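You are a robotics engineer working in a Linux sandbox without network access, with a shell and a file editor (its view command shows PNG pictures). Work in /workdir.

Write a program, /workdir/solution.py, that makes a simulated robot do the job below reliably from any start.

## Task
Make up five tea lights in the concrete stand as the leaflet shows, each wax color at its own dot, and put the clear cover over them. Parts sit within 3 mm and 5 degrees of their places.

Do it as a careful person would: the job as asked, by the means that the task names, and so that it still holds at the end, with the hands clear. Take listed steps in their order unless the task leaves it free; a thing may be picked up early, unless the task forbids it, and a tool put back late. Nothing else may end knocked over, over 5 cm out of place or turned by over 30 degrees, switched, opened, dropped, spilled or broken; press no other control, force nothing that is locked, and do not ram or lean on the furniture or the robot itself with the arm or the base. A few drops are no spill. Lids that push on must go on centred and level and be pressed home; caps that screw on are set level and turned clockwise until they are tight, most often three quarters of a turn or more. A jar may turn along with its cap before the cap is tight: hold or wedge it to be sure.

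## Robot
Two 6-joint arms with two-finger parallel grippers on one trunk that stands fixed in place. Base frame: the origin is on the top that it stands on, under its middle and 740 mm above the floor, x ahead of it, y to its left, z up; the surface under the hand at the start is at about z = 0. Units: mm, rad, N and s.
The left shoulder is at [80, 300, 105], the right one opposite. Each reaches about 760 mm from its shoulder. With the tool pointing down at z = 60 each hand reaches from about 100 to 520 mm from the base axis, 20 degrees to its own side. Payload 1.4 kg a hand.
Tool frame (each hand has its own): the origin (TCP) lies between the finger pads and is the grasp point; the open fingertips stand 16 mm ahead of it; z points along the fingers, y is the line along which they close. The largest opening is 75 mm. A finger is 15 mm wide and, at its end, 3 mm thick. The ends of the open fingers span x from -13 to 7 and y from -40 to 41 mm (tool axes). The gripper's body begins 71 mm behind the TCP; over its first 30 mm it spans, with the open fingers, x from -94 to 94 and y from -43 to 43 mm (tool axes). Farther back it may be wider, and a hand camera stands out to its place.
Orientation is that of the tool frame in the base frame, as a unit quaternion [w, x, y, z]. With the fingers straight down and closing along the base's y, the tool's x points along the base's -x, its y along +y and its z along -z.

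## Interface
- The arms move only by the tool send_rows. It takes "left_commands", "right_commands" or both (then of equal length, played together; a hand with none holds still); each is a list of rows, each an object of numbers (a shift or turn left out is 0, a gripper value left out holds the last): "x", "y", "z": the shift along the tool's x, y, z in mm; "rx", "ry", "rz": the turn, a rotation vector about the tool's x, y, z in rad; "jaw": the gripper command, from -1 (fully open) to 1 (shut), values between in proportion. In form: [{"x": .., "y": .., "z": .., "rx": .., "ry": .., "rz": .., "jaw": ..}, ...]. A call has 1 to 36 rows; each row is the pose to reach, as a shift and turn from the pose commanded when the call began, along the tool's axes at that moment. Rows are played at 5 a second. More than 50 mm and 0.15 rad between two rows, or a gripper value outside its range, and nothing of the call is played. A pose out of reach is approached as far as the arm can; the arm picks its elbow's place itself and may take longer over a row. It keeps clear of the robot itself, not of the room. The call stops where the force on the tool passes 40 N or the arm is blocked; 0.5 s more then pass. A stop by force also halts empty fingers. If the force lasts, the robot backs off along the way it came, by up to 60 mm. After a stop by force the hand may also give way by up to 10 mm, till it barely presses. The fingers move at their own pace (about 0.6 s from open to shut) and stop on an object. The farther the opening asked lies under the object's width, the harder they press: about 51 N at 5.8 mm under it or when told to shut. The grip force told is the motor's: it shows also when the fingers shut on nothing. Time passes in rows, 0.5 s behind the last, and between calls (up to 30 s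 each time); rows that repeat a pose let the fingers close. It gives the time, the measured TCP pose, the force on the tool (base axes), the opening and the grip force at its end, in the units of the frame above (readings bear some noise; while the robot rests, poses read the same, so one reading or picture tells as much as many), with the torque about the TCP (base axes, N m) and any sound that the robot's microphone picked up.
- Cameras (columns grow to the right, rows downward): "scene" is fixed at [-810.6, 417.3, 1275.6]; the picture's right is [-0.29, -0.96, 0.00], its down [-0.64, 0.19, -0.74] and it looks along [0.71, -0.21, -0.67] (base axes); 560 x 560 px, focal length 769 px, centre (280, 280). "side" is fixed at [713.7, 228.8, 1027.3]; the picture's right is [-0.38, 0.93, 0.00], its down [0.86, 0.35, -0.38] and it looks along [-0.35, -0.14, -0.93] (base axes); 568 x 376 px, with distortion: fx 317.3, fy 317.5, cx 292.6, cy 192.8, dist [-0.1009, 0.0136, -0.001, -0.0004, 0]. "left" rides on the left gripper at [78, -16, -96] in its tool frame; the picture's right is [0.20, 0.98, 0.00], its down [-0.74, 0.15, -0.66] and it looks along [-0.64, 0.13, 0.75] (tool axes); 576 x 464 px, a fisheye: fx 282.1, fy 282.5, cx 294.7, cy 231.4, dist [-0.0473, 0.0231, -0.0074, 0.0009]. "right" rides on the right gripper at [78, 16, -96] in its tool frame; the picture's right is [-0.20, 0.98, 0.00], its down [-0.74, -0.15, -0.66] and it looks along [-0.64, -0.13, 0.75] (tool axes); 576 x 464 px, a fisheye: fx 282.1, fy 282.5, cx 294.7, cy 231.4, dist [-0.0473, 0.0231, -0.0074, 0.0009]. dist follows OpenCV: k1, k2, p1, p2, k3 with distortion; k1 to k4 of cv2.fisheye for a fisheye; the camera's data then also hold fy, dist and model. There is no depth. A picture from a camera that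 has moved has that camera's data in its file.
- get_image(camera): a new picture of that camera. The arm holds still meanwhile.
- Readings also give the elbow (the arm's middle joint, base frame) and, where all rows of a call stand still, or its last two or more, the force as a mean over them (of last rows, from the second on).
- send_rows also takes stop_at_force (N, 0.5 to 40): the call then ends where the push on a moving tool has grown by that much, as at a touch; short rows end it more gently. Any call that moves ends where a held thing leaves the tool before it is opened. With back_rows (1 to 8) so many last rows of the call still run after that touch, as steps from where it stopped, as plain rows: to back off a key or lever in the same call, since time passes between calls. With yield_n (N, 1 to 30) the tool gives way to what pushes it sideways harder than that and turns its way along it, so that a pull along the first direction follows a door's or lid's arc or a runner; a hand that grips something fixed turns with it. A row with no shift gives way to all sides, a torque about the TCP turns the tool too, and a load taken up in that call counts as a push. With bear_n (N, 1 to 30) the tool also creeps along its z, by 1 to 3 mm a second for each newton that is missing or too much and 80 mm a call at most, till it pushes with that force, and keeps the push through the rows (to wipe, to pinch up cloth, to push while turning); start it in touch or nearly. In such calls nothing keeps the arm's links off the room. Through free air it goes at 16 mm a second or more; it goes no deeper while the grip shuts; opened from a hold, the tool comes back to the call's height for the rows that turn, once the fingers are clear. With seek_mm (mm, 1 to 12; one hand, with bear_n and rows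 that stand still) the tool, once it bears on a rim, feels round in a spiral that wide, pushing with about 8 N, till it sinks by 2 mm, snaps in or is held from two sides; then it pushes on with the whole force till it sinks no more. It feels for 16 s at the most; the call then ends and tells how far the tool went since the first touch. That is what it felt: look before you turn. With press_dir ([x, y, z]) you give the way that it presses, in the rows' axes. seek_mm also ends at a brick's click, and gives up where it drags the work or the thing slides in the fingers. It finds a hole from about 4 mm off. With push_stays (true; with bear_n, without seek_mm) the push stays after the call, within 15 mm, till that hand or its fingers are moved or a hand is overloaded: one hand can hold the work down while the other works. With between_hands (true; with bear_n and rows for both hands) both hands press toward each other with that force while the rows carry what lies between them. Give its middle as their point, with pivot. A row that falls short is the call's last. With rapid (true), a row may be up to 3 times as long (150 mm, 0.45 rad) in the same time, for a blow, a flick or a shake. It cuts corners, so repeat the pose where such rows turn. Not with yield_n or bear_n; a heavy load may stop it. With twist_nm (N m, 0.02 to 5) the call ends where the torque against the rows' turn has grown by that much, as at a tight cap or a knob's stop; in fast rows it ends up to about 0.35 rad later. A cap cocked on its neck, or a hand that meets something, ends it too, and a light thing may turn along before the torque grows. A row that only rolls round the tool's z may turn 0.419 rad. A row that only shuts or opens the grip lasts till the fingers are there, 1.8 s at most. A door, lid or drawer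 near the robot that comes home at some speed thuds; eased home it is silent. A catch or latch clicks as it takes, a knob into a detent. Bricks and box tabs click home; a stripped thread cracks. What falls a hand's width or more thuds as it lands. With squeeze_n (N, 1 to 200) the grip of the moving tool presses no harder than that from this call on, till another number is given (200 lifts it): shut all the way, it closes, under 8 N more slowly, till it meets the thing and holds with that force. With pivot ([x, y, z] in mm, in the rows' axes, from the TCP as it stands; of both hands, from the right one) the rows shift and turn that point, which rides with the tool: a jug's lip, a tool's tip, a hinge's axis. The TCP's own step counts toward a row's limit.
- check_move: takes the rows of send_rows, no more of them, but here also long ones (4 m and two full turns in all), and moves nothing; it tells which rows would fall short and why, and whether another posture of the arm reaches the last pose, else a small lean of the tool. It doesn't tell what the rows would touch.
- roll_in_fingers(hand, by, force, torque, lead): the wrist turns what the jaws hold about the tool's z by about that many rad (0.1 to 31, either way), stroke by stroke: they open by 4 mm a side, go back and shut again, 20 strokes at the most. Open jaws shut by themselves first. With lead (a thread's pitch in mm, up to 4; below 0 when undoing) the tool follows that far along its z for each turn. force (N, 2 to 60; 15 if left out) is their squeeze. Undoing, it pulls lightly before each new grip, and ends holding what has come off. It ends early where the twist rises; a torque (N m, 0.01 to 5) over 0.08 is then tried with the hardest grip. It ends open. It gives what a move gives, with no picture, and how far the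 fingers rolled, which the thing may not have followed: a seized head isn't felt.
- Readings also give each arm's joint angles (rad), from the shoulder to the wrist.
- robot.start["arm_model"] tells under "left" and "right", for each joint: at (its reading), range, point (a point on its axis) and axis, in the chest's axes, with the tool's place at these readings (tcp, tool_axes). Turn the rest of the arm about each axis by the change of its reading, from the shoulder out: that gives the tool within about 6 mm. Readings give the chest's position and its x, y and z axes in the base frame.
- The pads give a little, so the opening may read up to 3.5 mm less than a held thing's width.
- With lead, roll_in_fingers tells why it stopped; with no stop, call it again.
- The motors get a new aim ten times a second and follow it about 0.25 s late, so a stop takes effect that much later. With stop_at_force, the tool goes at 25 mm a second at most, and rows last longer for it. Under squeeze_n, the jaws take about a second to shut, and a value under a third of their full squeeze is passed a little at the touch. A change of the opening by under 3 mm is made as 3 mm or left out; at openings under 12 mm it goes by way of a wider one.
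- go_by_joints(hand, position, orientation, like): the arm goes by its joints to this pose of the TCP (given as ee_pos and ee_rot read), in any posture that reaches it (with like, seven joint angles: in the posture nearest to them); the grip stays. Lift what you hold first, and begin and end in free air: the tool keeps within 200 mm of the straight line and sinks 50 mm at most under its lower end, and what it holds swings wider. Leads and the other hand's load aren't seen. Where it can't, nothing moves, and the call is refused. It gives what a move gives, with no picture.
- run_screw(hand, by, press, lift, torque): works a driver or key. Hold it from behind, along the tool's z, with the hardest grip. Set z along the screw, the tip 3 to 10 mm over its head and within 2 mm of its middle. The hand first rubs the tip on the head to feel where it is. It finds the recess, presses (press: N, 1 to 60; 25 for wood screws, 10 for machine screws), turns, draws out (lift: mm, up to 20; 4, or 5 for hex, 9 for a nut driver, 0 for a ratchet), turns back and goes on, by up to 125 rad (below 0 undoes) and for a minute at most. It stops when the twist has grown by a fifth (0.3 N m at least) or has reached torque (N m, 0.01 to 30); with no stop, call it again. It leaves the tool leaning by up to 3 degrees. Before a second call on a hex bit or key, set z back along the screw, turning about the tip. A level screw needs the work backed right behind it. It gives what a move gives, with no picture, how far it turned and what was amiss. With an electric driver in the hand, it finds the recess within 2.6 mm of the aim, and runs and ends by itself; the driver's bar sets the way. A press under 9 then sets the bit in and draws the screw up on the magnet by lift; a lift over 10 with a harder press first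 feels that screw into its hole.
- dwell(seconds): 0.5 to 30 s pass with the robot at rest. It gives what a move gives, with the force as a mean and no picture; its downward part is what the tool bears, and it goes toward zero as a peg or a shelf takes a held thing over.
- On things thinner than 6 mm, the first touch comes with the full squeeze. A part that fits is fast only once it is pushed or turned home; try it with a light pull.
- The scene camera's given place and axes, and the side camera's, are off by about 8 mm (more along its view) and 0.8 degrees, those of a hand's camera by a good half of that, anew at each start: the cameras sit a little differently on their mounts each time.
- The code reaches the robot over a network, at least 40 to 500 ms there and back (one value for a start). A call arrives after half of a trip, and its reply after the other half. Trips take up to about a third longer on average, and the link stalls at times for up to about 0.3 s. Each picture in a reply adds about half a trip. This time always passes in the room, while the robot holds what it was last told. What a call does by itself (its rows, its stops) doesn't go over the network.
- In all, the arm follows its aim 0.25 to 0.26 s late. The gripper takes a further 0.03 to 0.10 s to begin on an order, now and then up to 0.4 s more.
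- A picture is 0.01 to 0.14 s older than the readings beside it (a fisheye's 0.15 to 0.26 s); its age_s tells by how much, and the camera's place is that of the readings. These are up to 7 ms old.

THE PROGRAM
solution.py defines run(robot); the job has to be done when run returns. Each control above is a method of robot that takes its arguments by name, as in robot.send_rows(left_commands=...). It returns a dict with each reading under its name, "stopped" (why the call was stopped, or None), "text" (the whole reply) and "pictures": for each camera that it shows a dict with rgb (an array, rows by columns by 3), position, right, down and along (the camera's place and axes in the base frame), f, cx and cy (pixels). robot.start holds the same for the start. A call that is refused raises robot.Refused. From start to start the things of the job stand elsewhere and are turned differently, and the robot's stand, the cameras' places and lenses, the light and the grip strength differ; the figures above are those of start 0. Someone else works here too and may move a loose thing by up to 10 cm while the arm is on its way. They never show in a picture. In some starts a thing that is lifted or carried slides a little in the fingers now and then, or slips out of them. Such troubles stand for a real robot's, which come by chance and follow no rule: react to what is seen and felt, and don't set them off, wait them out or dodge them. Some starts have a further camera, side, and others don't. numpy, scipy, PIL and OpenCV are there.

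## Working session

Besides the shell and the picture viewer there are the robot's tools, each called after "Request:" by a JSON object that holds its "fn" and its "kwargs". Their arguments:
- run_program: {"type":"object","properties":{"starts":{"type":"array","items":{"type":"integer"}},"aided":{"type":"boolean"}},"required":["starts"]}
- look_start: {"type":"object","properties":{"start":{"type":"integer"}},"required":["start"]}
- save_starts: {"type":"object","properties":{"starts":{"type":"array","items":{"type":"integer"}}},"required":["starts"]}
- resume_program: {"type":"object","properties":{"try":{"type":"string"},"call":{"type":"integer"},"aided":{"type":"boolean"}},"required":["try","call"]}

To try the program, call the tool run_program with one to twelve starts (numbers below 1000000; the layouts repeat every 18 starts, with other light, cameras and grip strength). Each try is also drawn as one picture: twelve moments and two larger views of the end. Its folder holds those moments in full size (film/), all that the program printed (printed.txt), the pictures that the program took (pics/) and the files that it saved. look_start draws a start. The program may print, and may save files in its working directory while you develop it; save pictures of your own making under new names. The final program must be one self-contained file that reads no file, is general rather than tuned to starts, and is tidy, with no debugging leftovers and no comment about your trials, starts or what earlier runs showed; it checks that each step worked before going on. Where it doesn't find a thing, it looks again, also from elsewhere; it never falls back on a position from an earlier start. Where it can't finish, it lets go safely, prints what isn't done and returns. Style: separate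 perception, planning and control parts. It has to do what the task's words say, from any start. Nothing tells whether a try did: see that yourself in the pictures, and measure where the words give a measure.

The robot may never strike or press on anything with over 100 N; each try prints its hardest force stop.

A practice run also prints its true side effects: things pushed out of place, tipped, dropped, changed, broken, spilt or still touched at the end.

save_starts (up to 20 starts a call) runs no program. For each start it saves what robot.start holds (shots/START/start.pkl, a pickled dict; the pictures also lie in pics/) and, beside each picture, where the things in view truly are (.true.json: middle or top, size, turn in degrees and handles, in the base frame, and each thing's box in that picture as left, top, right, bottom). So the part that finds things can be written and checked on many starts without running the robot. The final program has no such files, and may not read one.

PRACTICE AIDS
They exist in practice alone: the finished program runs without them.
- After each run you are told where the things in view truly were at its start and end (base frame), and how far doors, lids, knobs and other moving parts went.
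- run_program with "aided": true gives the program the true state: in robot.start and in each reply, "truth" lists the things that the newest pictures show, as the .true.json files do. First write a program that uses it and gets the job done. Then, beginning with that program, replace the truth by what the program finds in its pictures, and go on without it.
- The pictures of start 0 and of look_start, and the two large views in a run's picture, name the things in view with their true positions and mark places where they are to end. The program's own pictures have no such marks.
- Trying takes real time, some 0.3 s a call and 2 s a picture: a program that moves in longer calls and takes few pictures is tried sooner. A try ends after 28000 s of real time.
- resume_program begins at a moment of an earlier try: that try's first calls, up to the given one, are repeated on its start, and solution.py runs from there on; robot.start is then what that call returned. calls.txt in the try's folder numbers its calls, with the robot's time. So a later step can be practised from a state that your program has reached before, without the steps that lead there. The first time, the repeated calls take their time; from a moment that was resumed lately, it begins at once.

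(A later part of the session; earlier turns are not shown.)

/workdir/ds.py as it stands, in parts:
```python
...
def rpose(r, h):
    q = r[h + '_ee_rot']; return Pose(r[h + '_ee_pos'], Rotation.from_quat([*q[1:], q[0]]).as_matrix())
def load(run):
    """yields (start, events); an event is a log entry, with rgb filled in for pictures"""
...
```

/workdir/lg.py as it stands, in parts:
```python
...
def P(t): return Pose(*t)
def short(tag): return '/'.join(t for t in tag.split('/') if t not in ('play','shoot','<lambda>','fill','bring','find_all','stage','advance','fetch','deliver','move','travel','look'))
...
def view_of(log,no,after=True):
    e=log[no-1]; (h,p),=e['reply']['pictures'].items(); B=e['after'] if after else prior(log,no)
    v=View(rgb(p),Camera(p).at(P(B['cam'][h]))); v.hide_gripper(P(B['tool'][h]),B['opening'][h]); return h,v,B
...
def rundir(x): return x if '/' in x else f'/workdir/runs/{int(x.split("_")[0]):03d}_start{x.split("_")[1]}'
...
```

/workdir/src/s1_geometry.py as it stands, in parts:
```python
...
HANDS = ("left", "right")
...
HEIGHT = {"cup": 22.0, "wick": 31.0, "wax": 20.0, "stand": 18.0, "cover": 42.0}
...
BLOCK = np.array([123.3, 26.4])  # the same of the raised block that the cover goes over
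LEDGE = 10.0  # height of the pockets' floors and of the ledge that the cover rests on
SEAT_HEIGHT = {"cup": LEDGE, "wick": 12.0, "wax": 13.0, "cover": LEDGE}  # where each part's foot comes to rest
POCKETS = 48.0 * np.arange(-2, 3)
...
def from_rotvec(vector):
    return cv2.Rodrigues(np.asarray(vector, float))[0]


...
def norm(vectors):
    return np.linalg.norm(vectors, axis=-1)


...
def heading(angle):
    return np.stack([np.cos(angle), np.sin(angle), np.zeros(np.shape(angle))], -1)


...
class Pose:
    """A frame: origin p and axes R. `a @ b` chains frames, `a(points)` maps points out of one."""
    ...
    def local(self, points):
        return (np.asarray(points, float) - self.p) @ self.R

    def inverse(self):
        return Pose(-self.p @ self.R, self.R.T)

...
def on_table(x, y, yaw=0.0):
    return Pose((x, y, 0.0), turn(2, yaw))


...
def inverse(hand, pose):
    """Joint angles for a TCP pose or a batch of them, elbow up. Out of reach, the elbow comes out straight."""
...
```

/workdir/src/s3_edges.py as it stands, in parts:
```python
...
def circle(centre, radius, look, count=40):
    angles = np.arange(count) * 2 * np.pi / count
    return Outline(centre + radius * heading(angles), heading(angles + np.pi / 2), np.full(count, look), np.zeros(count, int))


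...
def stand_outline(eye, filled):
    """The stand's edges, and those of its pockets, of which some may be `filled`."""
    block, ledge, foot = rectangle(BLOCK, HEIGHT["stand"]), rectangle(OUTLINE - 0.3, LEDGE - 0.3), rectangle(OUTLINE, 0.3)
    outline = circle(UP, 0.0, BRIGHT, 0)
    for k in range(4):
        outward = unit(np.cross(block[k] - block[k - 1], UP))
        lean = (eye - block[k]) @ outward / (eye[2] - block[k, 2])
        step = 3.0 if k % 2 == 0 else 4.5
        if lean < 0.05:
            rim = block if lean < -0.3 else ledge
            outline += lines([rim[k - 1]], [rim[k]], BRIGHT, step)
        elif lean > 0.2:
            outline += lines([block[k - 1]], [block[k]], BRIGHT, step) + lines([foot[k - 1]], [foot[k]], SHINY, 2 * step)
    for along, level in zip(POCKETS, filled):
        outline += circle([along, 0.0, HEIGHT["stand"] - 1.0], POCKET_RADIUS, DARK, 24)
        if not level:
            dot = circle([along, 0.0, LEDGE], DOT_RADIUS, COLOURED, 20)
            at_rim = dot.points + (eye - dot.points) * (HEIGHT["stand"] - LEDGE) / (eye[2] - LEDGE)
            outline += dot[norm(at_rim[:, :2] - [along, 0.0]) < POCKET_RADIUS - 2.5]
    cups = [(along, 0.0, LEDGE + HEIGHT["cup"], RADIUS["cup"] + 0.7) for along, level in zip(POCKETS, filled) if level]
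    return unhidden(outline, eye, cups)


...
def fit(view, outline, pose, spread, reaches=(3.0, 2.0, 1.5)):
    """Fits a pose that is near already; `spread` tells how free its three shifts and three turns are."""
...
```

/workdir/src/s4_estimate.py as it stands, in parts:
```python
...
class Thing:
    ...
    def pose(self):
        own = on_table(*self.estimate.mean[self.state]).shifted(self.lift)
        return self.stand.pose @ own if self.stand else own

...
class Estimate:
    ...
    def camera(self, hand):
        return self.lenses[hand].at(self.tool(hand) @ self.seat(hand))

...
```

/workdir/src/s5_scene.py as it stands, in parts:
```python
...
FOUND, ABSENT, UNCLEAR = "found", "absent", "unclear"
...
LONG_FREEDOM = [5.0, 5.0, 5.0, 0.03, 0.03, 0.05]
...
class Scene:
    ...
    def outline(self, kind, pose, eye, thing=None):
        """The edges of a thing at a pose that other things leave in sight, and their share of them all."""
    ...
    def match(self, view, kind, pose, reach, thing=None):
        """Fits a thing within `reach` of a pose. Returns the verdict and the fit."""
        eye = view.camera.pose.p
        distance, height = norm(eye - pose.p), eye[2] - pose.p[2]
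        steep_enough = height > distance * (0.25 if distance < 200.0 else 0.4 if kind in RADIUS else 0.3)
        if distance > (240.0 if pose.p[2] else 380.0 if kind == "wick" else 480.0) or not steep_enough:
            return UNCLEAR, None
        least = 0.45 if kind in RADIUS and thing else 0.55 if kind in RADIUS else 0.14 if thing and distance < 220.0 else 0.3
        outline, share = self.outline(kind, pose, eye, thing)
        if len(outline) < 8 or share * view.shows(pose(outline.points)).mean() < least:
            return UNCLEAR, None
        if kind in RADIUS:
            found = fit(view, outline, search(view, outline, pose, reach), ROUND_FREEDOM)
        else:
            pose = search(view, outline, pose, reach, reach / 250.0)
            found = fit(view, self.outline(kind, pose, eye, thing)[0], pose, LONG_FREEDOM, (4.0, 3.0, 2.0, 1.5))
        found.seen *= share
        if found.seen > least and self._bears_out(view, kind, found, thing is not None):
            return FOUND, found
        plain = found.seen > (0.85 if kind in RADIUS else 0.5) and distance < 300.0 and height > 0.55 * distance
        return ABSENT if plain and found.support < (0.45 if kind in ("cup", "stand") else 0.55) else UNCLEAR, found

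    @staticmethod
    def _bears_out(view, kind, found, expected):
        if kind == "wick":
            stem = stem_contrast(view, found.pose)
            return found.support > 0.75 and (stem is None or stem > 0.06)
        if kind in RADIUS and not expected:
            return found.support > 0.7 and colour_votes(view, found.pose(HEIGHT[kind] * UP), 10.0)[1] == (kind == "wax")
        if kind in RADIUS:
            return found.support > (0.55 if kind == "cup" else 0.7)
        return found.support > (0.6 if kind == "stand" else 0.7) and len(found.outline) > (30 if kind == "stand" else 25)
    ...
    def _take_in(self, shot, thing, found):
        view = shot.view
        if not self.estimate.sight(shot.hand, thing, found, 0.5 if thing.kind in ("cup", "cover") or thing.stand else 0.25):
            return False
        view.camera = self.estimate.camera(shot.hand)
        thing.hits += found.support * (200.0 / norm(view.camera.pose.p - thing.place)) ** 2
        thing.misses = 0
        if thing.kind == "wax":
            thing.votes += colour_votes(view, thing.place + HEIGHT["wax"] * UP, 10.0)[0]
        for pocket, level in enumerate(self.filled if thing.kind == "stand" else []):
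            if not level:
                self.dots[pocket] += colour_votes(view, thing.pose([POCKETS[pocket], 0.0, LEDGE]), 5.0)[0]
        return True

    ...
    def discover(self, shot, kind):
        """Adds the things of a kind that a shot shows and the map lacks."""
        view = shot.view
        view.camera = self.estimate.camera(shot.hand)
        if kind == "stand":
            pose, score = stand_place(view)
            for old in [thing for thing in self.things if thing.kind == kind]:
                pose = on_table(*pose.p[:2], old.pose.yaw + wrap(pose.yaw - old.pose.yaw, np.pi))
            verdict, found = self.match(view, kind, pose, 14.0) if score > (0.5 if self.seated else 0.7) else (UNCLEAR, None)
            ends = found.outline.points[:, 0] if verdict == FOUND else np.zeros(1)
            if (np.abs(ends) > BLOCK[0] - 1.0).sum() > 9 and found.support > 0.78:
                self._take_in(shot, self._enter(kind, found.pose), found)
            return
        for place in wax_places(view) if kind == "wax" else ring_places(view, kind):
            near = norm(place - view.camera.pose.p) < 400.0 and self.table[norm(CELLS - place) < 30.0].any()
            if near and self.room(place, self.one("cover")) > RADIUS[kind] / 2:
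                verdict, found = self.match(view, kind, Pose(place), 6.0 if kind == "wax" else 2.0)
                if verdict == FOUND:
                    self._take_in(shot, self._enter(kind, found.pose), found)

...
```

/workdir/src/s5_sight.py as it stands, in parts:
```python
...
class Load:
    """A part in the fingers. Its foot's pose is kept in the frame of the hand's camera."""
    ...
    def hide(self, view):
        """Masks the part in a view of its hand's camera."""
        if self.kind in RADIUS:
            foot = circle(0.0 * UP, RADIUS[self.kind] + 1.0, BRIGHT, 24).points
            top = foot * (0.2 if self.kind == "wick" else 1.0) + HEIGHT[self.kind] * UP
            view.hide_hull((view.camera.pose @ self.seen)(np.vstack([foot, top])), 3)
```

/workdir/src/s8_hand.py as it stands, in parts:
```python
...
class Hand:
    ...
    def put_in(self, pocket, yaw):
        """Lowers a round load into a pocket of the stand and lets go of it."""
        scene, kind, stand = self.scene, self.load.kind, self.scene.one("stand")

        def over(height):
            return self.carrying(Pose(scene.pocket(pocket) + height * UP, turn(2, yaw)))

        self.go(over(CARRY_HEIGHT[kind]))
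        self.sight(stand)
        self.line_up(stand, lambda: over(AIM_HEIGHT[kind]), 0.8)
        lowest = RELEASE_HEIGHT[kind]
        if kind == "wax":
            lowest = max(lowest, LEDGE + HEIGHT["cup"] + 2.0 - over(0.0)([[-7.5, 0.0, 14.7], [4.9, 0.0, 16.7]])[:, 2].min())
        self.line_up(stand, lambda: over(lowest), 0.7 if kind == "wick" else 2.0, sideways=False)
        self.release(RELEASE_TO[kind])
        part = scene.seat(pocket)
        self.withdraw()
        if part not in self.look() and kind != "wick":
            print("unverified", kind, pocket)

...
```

```bash
cd /workdir && python3 - <<'E'
def sub(f,a,b,n=1):
    s=open(f).read(); assert s.count(a)>=1,(f,a); open(f,'w').write(s.replace(a,b) if n==0 else s.replace(a,b,n))
f='src/s1_geometry.py'
sub(f,'''LEDGE = 10.0  # height of the pockets' floors and of the ledge that the cover rests on
SEAT_HEIGHT = {"cup": LEDGE, "wick": 12.0, "wax": 13.0, "cover": LEDGE}''','''LEDGE = 8.0  # height of the ledge that the cover rests on
FLOOR = 10.0  # height of the pockets' floors
SEAT_HEIGHT = {"cup": FLOOR, "wick": 12.0, "wax": 13.0, "cover": LEDGE}''')
f='src/s3_edges.py'
sub(f,"dot = circle([along, 0.0, LEDGE]","dot = circle([along, 0.0, FLOOR]")
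sub(f,'(HEIGHT["stand"] - LEDGE) / (eye[2] - LEDGE)','(HEIGHT["stand"] - FLOOR) / (eye[2] - FLOOR)')
sub(f,'LEDGE + HEIGHT["cup"]','FLOOR + HEIGHT["cup"]')
sub('src/s5_scene.py',"thing.pose([POCKETS[pocket], 0.0, LEDGE])","thing.pose([POCKETS[pocket], 0.0, FLOOR])")
sub('src/s8_hand.py','LEDGE + HEIGHT["cup"]','FLOOR + HEIGHT["cup"]')
E
cat > tmp/al1.py <<'E'
import sys; sys.path.insert(0,'/workdir')
from lg import *
class S(Scene):
    def __init__(s,B):
        s.things=[]; s.lights=[[0]*l for l in B['filled']]
R=[]
for run in ('14_3','14_12','13_9','13_16'):
    s,log=load(rundir(run))
    for e in log[::3]:
        if e['name']!='get_image' or 'after' not in e: continue
        B=e['after']; st=[x for k,c,x,h,m in B['things'] if k=='stand' and m==0]
        if not st: continue
        h,v,B=view_of(log,e['no']); pose=on_table(*st[0]); sc=S(B)
        if B['load']: Load(B['load'][0],P(B['load'][1])).hide(v)
        class T: stand=None
        vd,f=sc.match(v,'stand',pose,5.,T)
        if f is not None:
            al=[]
            for sh in (-48,48):
                p=f.pose@Pose((sh,0,0)); g=fit(v,sc.outline('stand',p,v.camera.pose.p)[0],p,LONG_FREEDOM,(2.,1.5)); al.append(g.support)
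            R.append((int(run.split('_')[1]),e['no'],norm(v.camera.pose.p-pose.p),sum(B['filled']),f.seen,f.support,*al,f.support-max(al),norm(f.pose.p-pose.p)))
        e['reply']['pictures'][h].pop('rgb')
R=np.array(R); print(len(R)); print(np.percentile(R[:,2:],[0,5,25,50,75,95,100],axis=0)); print(R[(R[:,8]<.04)|(R[:,5]<.6)])
E
python3 tmp/al1.py
```

```text
174
[[147.55   0.     0.25   0.48   0.1    0.    -0.15   0.03]
 [167.89   0.     0.4    0.69   0.45   0.42  -0.     0.12]
 [189.07   2.     0.66   0.8    0.56   0.56   0.08   0.31]
 [212.17   6.     0.79   0.88   0.63   0.64   0.17   0.62]
 [266.85  10.     0.91   0.95   0.73   0.73   0.26   1.51]
 [331.14  15.     1.     0.98   0.87   0.89   0.38   2.79]
 [454.8   15.     1.     0.99   0.95   0.97   0.69   9.33]]
[[  3.    55.   214.48   0.     0.74   0.97   0.94   0.89   0.03   0.16]
 [  3.    61.   170.51   0.     0.77   0.89   0.66   0.86   0.03   0.11]
 [  3.    70.   242.38   1.     0.43   0.96   0.92   0.59   0.03   0.67]
 [  3.    76.   266.2    1.     0.55   0.96   0.95   0.65   0.02   1.1 ]
 [  3.   148.   187.62   5.     0.82   0.65   0.52   0.67  -0.02   2.85]
 [  3.   154.   166.43   5.     0.78   0.65   0.53   0.64   0.     2.39]
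 [  3.   280.   293.79  11.     0.64   0.78   0.75   0.8   -0.02   0.92]
 [  3.   307.   199.77  12.     0.93   0.77   0.68   0.73   0.04   0.73]
 [  3.   397.   172.48  15.     0.86   0.6    0.46   0.6   -0.     0.76]
 [ 12.    43.   256.34   0.     0.4    0.93   0.59   0.94  -0.01   1.6 ]
 [ 12.   115.   198.01   1.     0.65   0.91   0.89   0.7    0.03   0.36]
 [ 12.   256.   332.91   8.     0.93   0.92   0.91   0.84   0.01   0.76]
 [ 12.   346.   320.83  12.     0.42   0.48   0.31   0.15   0.17   1.88]
 [ 12.   400.   173.28  14.     0.8    0.66   0.63   0.64   0.02   0.78]
 [ 12.   412.   242.64  15.     0.77   0.81   0.81   0.65  -0.     9.33]
 [ 12.   433.   254.65  15.     0.92   0.97   0.87   0.96   0.02   0.29]
 [ 12.   442.   197.44  15.     0.85   0.75   0.74   0.7    0.01   5.3 ]
 [  9.   220.   213.32   6.     0.81   0.64   0.61   0.47   0.03   0.52]
 [  9.   247.   223.91   7.     0.64   0.81   0.78   0.43   0.04   0.4 ]
 [  9.   253.   217.36   7.     0.59   0.74   0.88   0.5   -0.15   2.36]
 [  9.   271.   205.83   7.     0.48   0.64   0.64   0.56   0.01   2.69]
 [  9.   277.   280.92   7.     0.49   0.49   0.38   0.49  -0.     4.3 ]
 [ 16.    49.   454.8    0.     0.82   0.74   0.71   0.62   0.03   1.98]
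 [ 16.   262.   250.88   6.     0.59   0.83   0.6    0.86  -0.03   1.69]
 [ 16.   268.   231.65   6.     0.55   0.8    0.64   0.85  -0.05   1.64]
 [ 16.   361.   332.33  10.     0.8    0.98   0.6    0.97   0.01   0.17]
 [ 16.   412.   198.83  12.     0.78   0.85   0.6    0.93  -0.08   1.02]
 [ 16.   418.   175.63  12.     0.75   0.82   0.57   0.87  -0.05   1.95]]
```

```bash
cd /workdir && python3 - <<'E'
def sub(f,a,b,n=1):
    s=open(f).read(); assert s.count(a)>=1,(f,a); open(f,'w').write(s.replace(a,b) if n==0 else s.replace(a,b,n))
f='src/s5_scene.py'
sub(f,'''    @staticmethod
    def _bears_out(''','''    def _ends_there(self, view, pose):
        """How much better the stand's ends fit than they would a pocket farther out, where much else fits as well."""
        margins = []
        for end in (-1.0, 1.0):
            fits = []
            for tried in (pose, pose @ Pose(end * POCKETS[3] * heading(0.0))):
                outline = stand_outline(tried.local(view.camera.pose.p), self.filled)
                fits.append(fit(view, outline[end * outline.points[:, 0] > 74.0], tried, [0.5] * 3 + [0.001] * 3, (2.0,)))
            if min(found.seen for found in fits) > 0.35:
                margins.append(fits[0].support - fits[1].support)
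        return min(margins, default=0.0)

    @staticmethod
    def _bears_out(''')
E
cat > tmp/al1.py <<'E'
import sys; sys.path.insert(0,'/workdir')
from lg import *
class S(Scene):
    def __init__(s,B):
        s.things=[]; s.lights=[[0]*l for l in B['filled']]
R=[]
for run in ('14_3','14_12','13_9','13_16','14_0'):
    s,log=load(rundir(run))
    for e in log[:400]:
        if e['name']!='get_image' or 'after' not in e or ('survey' not in e['tag'] and e['no']%3): continue
        B=e['after']; st=[x for k,c,x,h,m in B['things'] if k=='stand' and m==0]
        if not st: continue
        h,v,B=view_of(log,e['no']); pose=on_table(*st[0]); sc=S(B)
        if B['load']: Load(B['load'][0],P(B['load'][1])).hide(v)
        class T: stand=None
        vd,f=sc.match(v,'stand',pose,8.,T)
        if vd==FOUND:
            R.append((int(run.split('_')[1]),e['no'],norm(v.camera.pose.p-pose.p),sum(B['filled']),f.seen,f.support,*[sc._ends_there(v,f.pose@Pose((sh,0,0))) for sh in (0,-48,48,-96,96)]))
        e['reply']['pictures'][h].pop('rgb')
R=np.array(R); print(len(R)); print(np.percentile(R[:,2:],[0,5,15,25,50,75,95,99,100],axis=0)); print(R[(R[:,7:].max(1)>.25)])
E
python3 tmp/al1.py
```

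```text
208
[[141.44   0.     0.24   0.64   0.    -0.65  -0.91  -0.43  -0.41]
 [168.78   0.     0.37   0.73   0.    -0.55  -0.44  -0.36  -0.22]
 [182.27   1.     0.53   0.78   0.44  -0.31  -0.34  -0.19  -0.15]
 [194.32   2.     0.59   0.82   0.58  -0.23  -0.3   -0.11  -0.09]
 [227.69   4.     0.78   0.89   0.72  -0.13  -0.16  -0.02  -0.04]
 [290.27   8.     0.91   0.94   0.83   0.     0.     0.     0.  ]
 [377.62  13.     1.     0.98   0.91   0.08   0.09   0.05   0.13]
 [436.84  15.     1.     0.99   0.97   0.12   0.23   0.26   0.4 ]
 [454.8   15.     1.     0.99   0.99   0.18   0.31   0.36   0.42]]
[[  3.   171.   248.07   6.     0.79   0.95   0.     0.    -0.17   0.27  -0.03]
 [  3.   177.   275.12   6.     0.88   0.94   0.85  -0.35  -0.19   0.32  -0.06]
 [  3.   213.   274.52   8.     0.84   0.95   0.74   0.    -0.35  -0.03   0.36]
 [  3.   219.   260.93   8.     0.72   0.96   0.78   0.    -0.37  -0.2    0.36]
 [  3.   288.   205.71  11.     0.9    0.83   0.58  -0.06  -0.22  -0.08   0.42]
 [ 12.   306.   196.98  10.     0.67   0.94   0.75  -0.36  -0.39  -0.02   0.26]
 [ 12.   327.   196.29  11.     0.86   0.79   0.63  -0.19  -0.18   0.36  -0.06]
 [ 16.    49.   454.8    0.     0.82   0.74   0.61   0.08   0.    -0.17   0.42]
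 [ 16.    75.   453.23   0.     0.82   0.72   0.65   0.07   0.    -0.23   0.39]
 [ 16.   147.   349.42   1.     0.89   0.8    0.33  -0.08  -0.33   0.14   0.4 ]
 [ 16.   153.   364.99   1.     1.     0.86   0.53  -0.16  -0.25   0.19   0.4 ]
 [ 16.   270.   230.84   6.     0.54   0.8    0.43  -0.04   0.31  -0.07  -0.06]]
```

```bash
cd /workdir && python3 - <<'E'
def sub(f,a,b,n=1):
    s=open(f).read(); assert s.count(a)>=1,(f,a); open(f,'w').write(s.replace(a,b) if n==0 else s.replace(a,b,n))
f='src/s5_scene.py'
sub(f,'''        if found.seen > least and self._bears_out(view, kind, found, thing is not None):
            return FOUND, found
''','''        if found.seen > least and self._bears_out(view, kind, found, thing is not None):
            mistakable = kind == "stand" and reach > 12.0 and self._ends_there(view, found.pose) < 0.45
            return UNCLEAR if mistakable else FOUND, found
''')
sub(f,'''            ends = found.outline.points[:, 0] if verdict == FOUND else np.zeros(1)
            if (np.abs(ends) > BLOCK[0] - 1.0).sum() > 9 and found.support > 0.78:''','''            if verdict == FOUND and found.support > 0.78:''')
E
python3 lg.py 14_11 256 281 | cut -c1-140; python3 lg.py 14_11 314 341 | cut -c1-160
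```

```text
256 l pick/approach/go 32 [ -21.5 -622.5   76.2] tcp [687.  112.9  69.1] p44 op 17.0 g 0.1 F [-11.9, 4.2, -1.8] 
257    PIC pick/approach/sight
258 l pick/approach/line_up/glide 13 [ 1.7 -8.8 23.4] tcp [697.7 104.9  45.3] p44 op 17.0 g 0.2 F [0.1, -0.2, 0.1] 
259    PIC pick/approach/line_up/sight
260 l pick/approach/line_up/glide 13 [-0.6 -9.3 19.5] tcp [704.9 103.1  20.4] p44 op 17.0 g 0.1 F [-13.6, 4.0, -0.7] 
261    PIC pick/approach/line_up/sight
262 l pick/approach/line_up/glide 13 [-0.9  1.7 -0.8] tcp [704.5 101.3  21.1] p44 op 17.0 g 0.1 F [4.4, -1.3, 0.3] 
263    PIC pick/approach/line_up/sight
264 l pick/approach/line_up/glide 13 [-0.5  1.  -1.2] tcp [705.1 101.2  27.7] p44 op 17.0 g 0.1 F [-18.1, 4.4, -1.6] 
265    PIC pick/approach/line_up/sight
266 l pick/approach/line_up/glide 13 [-0.8 -2.1  0.8] tcp [705.6 101.6  27.2] p44 op 17.0 g 0.1 F [11.9, -3.8, 0.0] 
267    PIC pick/approach/line_up/sight
268 l pick/approach/line_up/glide 13 [-0.3 -0.3  0.3] tcp [703.8 100.6  21.6] p44 op 17.0 g 0.0 F [4.2, -1.1, -0.4] 
269    PIC pick/approach/line_up/sight
270 l pick/grasp/grip 6 [0. 0. 0.] tcp [703.4 101.7  25. ] p44 op 4.6 g 9.2 F [-4.4, 1.7, -1.3] 
271    PIC pick
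272 l pick/take_up/withdraw 4 [  0.6  26.3 -25.7] tcp [702.1 101.4  55.8] p44 op 4.6 g 9.3 F [-9.1, 2.9, -1.2] 
273    PIC pick/take_up
274    PIC pick
275 l set_down/put_down/go 29 [-330.2 -307.3 -364.4] tcp [131.3  50.3  79.6] p1 op 4.6 g 9.3 F [0.9, -3.0, -0.6] 
276    PIC set_down/put_down
277 l set_down/put_down/glide 15 [ 0.7 -0.7 42. ] tcp [129.7  50.5  37.4] p1 op 4.6 g 9.5 F [-0.2, 1.0, -0.6] 
278 l set_down/put_down/glide 13 [ 0.3 -0.2  7.7] tcp [129.8  50.5  30.4] p1 op 4.6 g 9.4 F [-0.9, -2.0, 0.3] 
279 l set_down/put_down/release/grip 2 [0. 0. 0.] tcp [129.5  50.8  30.5] p2 op 16.6 g 0.0 F [-0.1, 0.9, -0.4] 
280 l set_down/put_down/withdraw 4 [ -1.    1.1 -39.2] tcp [129.5  50.9  67.8] p2 op 16.6 g 0.2 F [-0.8, 0.4, -1.9] 
281    PIC set_down/put_down
314 r put_in/line_up/glide 13 [-1.2 -0.1 10. ] tcp [400.5 -76.7  43.3] p3 op 3.4 g 9.1 F [1.2, 0.9, 0.8] 
315    PIC put_in/line_up/sight
316 r put_in/release/grip 2 [0. 0. 0.] tcp [400.6 -77.   43.4] p3 op 13.2 g 0.1 F [-0.5, -0.2, 0.9] 
317 r put_in/withdraw 3 [  2.3  -0.2 -26.9] tcp [401.2 -76.6  64.7] p3 op 13.2 g 0.1 F [-1.2, -0.3, -1.1] 
318    PIC put_in
319 r pick/approach/go 24 [-309.2  152.   -18.5] tcp [736.7 -55.2  63.5] p60 op 17.3 g 0.0 F [1.0, 0.5, -0.3] 
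320    PIC pick/approach/sight
321 r pick/approach/line_up/glide 13 [ 1.4 13.  19.9] tcp [746.4 -52.   39.4] p60 op 17.3 g 0.1 F [-0.9, -0.4, 0.1] 
322    PIC pick/approach/line_up/sight
323 r pick/approach/line_up/glide 13 [ 0.2  9.8 16.5] tcp [755.4 -48.4  22.8] p60 op 17.3 g 0.1 F [0.6, -0.5, 0.2] 
324    PIC pick/approach/line_up/sight
325 r pick/grasp/grip 6 [0. 0. 0.] tcp [755.8 -48.5  24.4] p60 op 0.0 g 24.8 F [-1.7, -2.0, 0.0] 
326 r recover/grip 2 [0. 0. 0.] tcp [755.  -48.7  23.3] p60 op 12.0 g 0.2 F [-2.3, -0.7, 1.0] 
327 r recover/withdraw 4 [  0.5 -18.6 -33.3] tcp [739.4 -55.3  51.7] p60 op 12.0 g 0.1 F [4.3, 2.4, 0.6] 
328 r pick/approach/go 2 [-1.2 -2.5 -3.6] tcp [735.7 -56.8  54.3] p60 op 17.0 g 0.0 F [4.7, 1.4, -0.8] 
329    PIC pick/approach/sight
330    PIC pick/approach/sight
331 r pick/approach/line_up/glide 13 [ 6.8  8.7 24.9] tcp [752.5 -52.6  33.3] p59 op 17.0 g 0.1 F [-11.5, -4.5, 0.7] 
332    PIC pick/approach/line_up/sight
333 r pick/approach/line_up/glide 13 [ 0.1 -5.5 -1.3] tcp [754.4 -52.8  37.9] p60 op 17.0 g 0.0 F [-12.2, -4.0, -0.2] 
334    PIC pick/approach/line_up/sight
335 r pick/approach/line_up/glide 13 [ 1.4  8.3 16.6] tcp [766.2 -47.9  34.6] p61 op 17.0 g 0.1 F [0.5, 0.2, -0.9] 
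336 r recover/grip 2 [0. 0. 0.] tcp [766.2 -47.9  34.4] p61 op 17.0 g 0.1 F [-0.2, 0.4, -0.3] 
337 r recover/withdraw 4 [  0.5 -23.9 -27. ] tcp [749.9 -55.9  42.1] p59 op 17.0 g 0.0 F [-6.5, -2.5, -2.9] 
338 r recover/grip 2 [0. 0. 0.] tcp [751.1 -55.4  46.3] p60 op 17.0 g 0.0 F [-6.3, -2.0, -1.4] 
339 r recover/withdraw 3 [ -1.2 -11.5 -13.7] tcp [749.2 -57.   76.9] p62 op 17.0 g 0.1 F [3.3, 1.5, -0.4] 
340 r pick/approach/go 35 [-382.7  108.4 -189.7] tcp [361.7 135.   61.3] p15 op 17.0 g 0.1 F [3.5, 2.5, 0.3] 
341    PIC pick/approach/sight
```

```bash
cd /workdir && cat tmp/g1.py | head -30; cat > tmp/g2.py <<'E'
import sys; sys.path.insert(0,'/workdir')
from lg import *
def chain(run):
    s,log=load(rundir(run)); cmd={h:rpose(s,h) for h in HANDS}
    for e in log:
        if e['name']!='send_rows': continue
        h='left' if 'left_commands' in e['args'] else 'right'; r=e['args'][h+'_commands'][-1]
        cmd[h]=cmd[h]@Pose([r[k] for k in 'xyz'],from_rotvec([r[k] for k in ('rx','ry','rz')]))
        yield e,h,cmd[h],rpose(e['reply'],h)
if __name__=='__main__':
    t0=0
    for e,h,c,r in chain(sys.argv[1]):
        if int(sys.argv[2])<=e['no']<=int(sys.argv[3]):
            print(e['no'],h[0],short(e['tag'])[-14:],len(e['args'][h+'_commands']),f"dt {e['reply']['clock']-t0:.1f}",'q',inverse(h,r)[1:4].round(2),'dq mrad',(1000*(inverse(h,r)-inverse(h,c))).round(),'dp',(r.p-c.p).round(1), e['reply'][h+'_wrist_force'])
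        t0=e['reply']['clock']
E
python3 tmp/g2.py 14_11 256 280; python3 tmp/g2.py 14_11 319 340
```

```text
import sys; sys.path.insert(0,'/workdir')
from lg import *
def chain(r):
    s,log=load(rundir(r)); cmd={h:rpose(s,h) for h in HANDS}; out=[]
    for e in log:
        if e['name']!='send_rows': continue
        h='left' if 'left_commands' in e['args'] else 'right'; rows=e['args'][h+'_commands']; w=rows[-1]
        cmd[h]=cmd[h]@Pose([w[k] for k in 'xyz'],from_rotvec([w['r'+k] for k in 'xyz']))
        rd=rpose(e['reply'],h); out.append((e,h,cmd[h],rd))
        if e['reply']['stopped'] or norm(rd.p-cmd[h].p)>14: cmd[h]=rd
    return out
if __name__=='__main__':
  if len(sys.argv)>2:
    for e,h,c,rd in chain(sys.argv[1]):
        if int(sys.argv[2])<=e['no']<=int(sys.argv[3]):
            a,r=bearing(h,rd.p); print(e['no'],h[0],short(e['tag']),round(r),((rd.p-c.p)@turn(2,a)).round(1),((inverse(h,rd)-inverse(h,c))*1e3).round(0),inverse(h,rd).round(2))
  else:
    for r in ('13_2','13_3','13_5','13_9','13_13','13_16'):
        D=[(bearing(h,rd.p)[1],*((rd.p-c.p)@turn(2,bearing(h,rd.p)[0])),*(1e3*(inverse(h,rd)-inverse(h,c)))) for e,h,c,rd in chain(r) if 'glide' in e['tag'] and 'cover' not in e['tag'] and h=='left']
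        D=np.array(D)
        for a,b in ((0,250),(250,350),(350,480),(480,800)):
            d=D[(D[:,0]>a)&(D[:,0]<=b),1:]
            if len(d)>2: print(r,a,len(d),d.mean(0).round(1)[:3],d.std(0).round(1)[:3],d.mean(0).round(0)[3:],d.std(0).round(0)[3:])
256 l ck/approach/go 32 dt 7.0 q [1.02 0.77 0.52] dq mrad [ 2. -6. -1.  3. -4. -6.] dp [0.2 2.3 3.8] [-11.9, 4.2, -1.8]
258 l /line_up/glide 13 dt 3.4 q [1.12 0.67 0.52] dq mrad [-1. -7.  9. -8. -0. -1.] dp [-0.1 -0.8  1.9] [0.1, -0.2, 0.1]
260 l /line_up/glide 13 dt 3.5 q [1.21 0.59 0.52] dq mrad [-1.  4.  3. -4. -1. -0.] dp [-0.1 -0.3 -2.9] [-13.6, 4.0, -0.7]
262 l /line_up/glide 13 dt 3.4 q [1.21 0.58 0.52] dq mrad [-1.  7. -4.  1. -1. -2.] dp [-0.2 -0.3 -3.4] [4.4, -1.3, 0.3]
264 l /line_up/glide 13 dt 3.4 q [1.2  0.6  0.51] dq mrad [  1.  -6.  10. -11.   2.   1.] dp [ 0.6 -0.2  1.5] [-18.1, 4.4, -1.6]
266 l /line_up/glide 13 dt 3.3 q [1.21 0.58 0.53] dq mrad [  2.   5. -15.   3.   2.  -1.] dp [1.7 0.3 2.4] [11.9, -3.8, 0.0]
268 l /line_up/glide 13 dt 3.4 q [1.21 0.58 0.53] dq mrad [ -1.  12. -15.   7.  -1.  -1.] dp [ 0.3 -0.5 -2.9] [4.2, -1.1, -0.4]
270 l ick/grasp/grip 6 dt 3.1 q [1.21 0.58 0.53] dq mrad [ -0.   5. -15.  14.  -0.  -1.] dp [-0.2  0.1  0.5] [-4.4, 1.7, -1.3]
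272 l ke_up/withdraw 4 dt 1.6 q [1.2  0.48 0.64] dq mrad [ -2.  12. -10.   8.  -1.  -1.] dp [-0.6 -1.1 -5. ] [-9.1, 2.9, -1.2]
275 l wn/put_down/go 29 dt 7.0 q [0.17 1.8  1.13] dq mrad [ 4.  2. -1. -3. -2. 10.] dp [ 2.1 -0.3 -0.4] [0.9, -3.0, -0.6]
277 l put_down/glide 15 dt 3.8 q [0.2  1.93 0.97] dq mrad [ 2.  1.  1. -2. -0.  3.] dp [ 0.5  0.2 -0.6] [-0.2, 1.0, -0.6]
278 l put_down/glide 13 dt 3.2 q [0.21 1.95 0.94] dq mrad [ 1. -0. -1.  1.  1.  3.] dp [0.3 0.1 0.1] [-0.9, -2.0, 0.3]
279 l n/release/grip 2 dt 1.2 q [0.21 1.95 0.94] dq mrad [ 2.  0. -0.  2.  2.  4.] dp [0.3 0.5 0.1] [-0.1, 0.9, -0.4]
280 l _down/withdraw 4 dt 1.4 q [0.17 1.84 1.09] dq mrad [ 3.  2.  5. -5. -0.  2.] dp [ 0.8  0.7 -1.7] [-0.8, 0.4, -1.9]
319 r ck/approach/go 24 dt 7.2 q [1.1  0.88 0.13] dq mrad [ 2. -5.  0. -4.  5.  6.] dp [0.4 0.6 4.1] [1.0, 0.5, -0.3]
321 r /line_up/glide 13 dt 3.3 q [1.2  0.77 0.15] dq mrad [-0. -2.  0.  0.  1.  3.] dp [ 0.1 -0.5  0.9] [-0.9, -0.4, 0.1]
323 r /line_up/glide 13 dt 3.4 q [1.3  0.65 0.18] dq mrad [-1.  1. -4. -1. -1.  2.] dp [ 0.9 -0.5  1.3] [0.6, -0.5, 0.2]
325 r ick/grasp/grip 6 dt 2.8 q [1.3  0.65 0.18] dq mrad [-2. -1. -3. -4.  1. -0.] dp [ 1.4 -0.9  2.7] [-1.7, -2.0, 0.0]
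326 r recover/grip 2 dt 1.2 q [1.3  0.65 0.18] dq mrad [-1. -2. -2.  2.  1.  0.] dp [ 0.5 -1.   1.6] [-2.3, -0.7, 1.0]
327 r cover/withdraw 4 dt 1.4 q [1.14 0.85 0.15] dq mrad [  3.  16. -23.  11.   5.   4.] dp [ 0.9  1.8 -3. ] [4.3, 2.4, 0.6]
328 r ck/approach/go 2 dt 2.3 q [1.11 0.89 0.13] dq mrad [ 2.  7. -3.  2.  5.  3.] dp [-0.4  0.2 -4.4] [4.7, 1.4, -0.8]
331 r /line_up/glide 13 dt 3.8 q [1.26 0.67 0.21] dq mrad [ 3.  2.  6.  2.  0. -1.] dp [-2.   1.3 -5. ] [-11.5, -4.5, 0.7]
333 r /line_up/glide 13 dt 3.4 q [1.26 0.66 0.2 ] dq mrad [  3.  -2.  23. -15.  -1.   2.] dp [-2.1  1.4 -6.2] [-12.2, -4.0, -0.2]
335 r /line_up/glide 13 dt 3.4 q [1.39 0.42 0.29] dq mrad [ -2. -10.   7. -11.  -5.   2.] dp [1.4 0.1 6.6] [0.5, 0.2, -0.9]
336 r recover/grip 2 dt 1.0 q [1.39 0.42 0.29] dq mrad [ -2. -10.   7. -12.  -5.   2.] dp [1.4 0.1 6.4] [-0.2, 0.4, -0.3]
337 r cover/withdraw 4 dt 1.4 q [1.22 0.72 0.2 ] dq mrad [  2.  -2.  54. -16.   3.   2.] dp [ -5.8  -1.5 -20.4] [-6.5, -2.5, -2.9]
338 r recover/grip 2 dt 1.0 q [1.22 0.71 0.19] dq mrad [  2.  -3.  48. -19.   4.   2.] dp [ -4.6  -0.8 -16.1] [-6.3, -2.0, -1.4]
339 r cover/withdraw 3 dt 1.2 q [1.15 0.75 0.19] dq mrad [ 1.  3. -2.  4.  5.  4.] dp [-0.4 -0.2 -2.3] [3.3, 1.5, -0.4]
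340 r ck/approach/go 35 dt 7.9 q [1.   0.66 1.43] dq mrad [ -4.   0.  15. -15.   0.  -7.] dp [ 2.1 -1.  -4.1] [3.5, 2.5, 0.3]
```

```bash
cd /workdir && wc -l src/*.py && ls runs | tail -20
```

```text
   319 src/s1_geometry.py
   161 src/s2_pictures.py
   201 src/s3_edges.py
   139 src/s3_find.py
   179 src/s4_estimate.py
   326 src/s5_scene.py
    30 src/s5_sight.py
   161 src/s6_planning.py
   181 src/s6_transfers.py
   113 src/s7_control.py
   218 src/s8_hand.py
   123 src/s9_job.py
  2151 total
010_start22
010_start3
010_start31
010_start5
011_start13
011_start2
011_start3
011_start9
012_start2
012_start9
013_start13
013_start16
013_start2
013_start3
013_start5
013_start9
014_start0
014_start11
014_start12
014_start3
```

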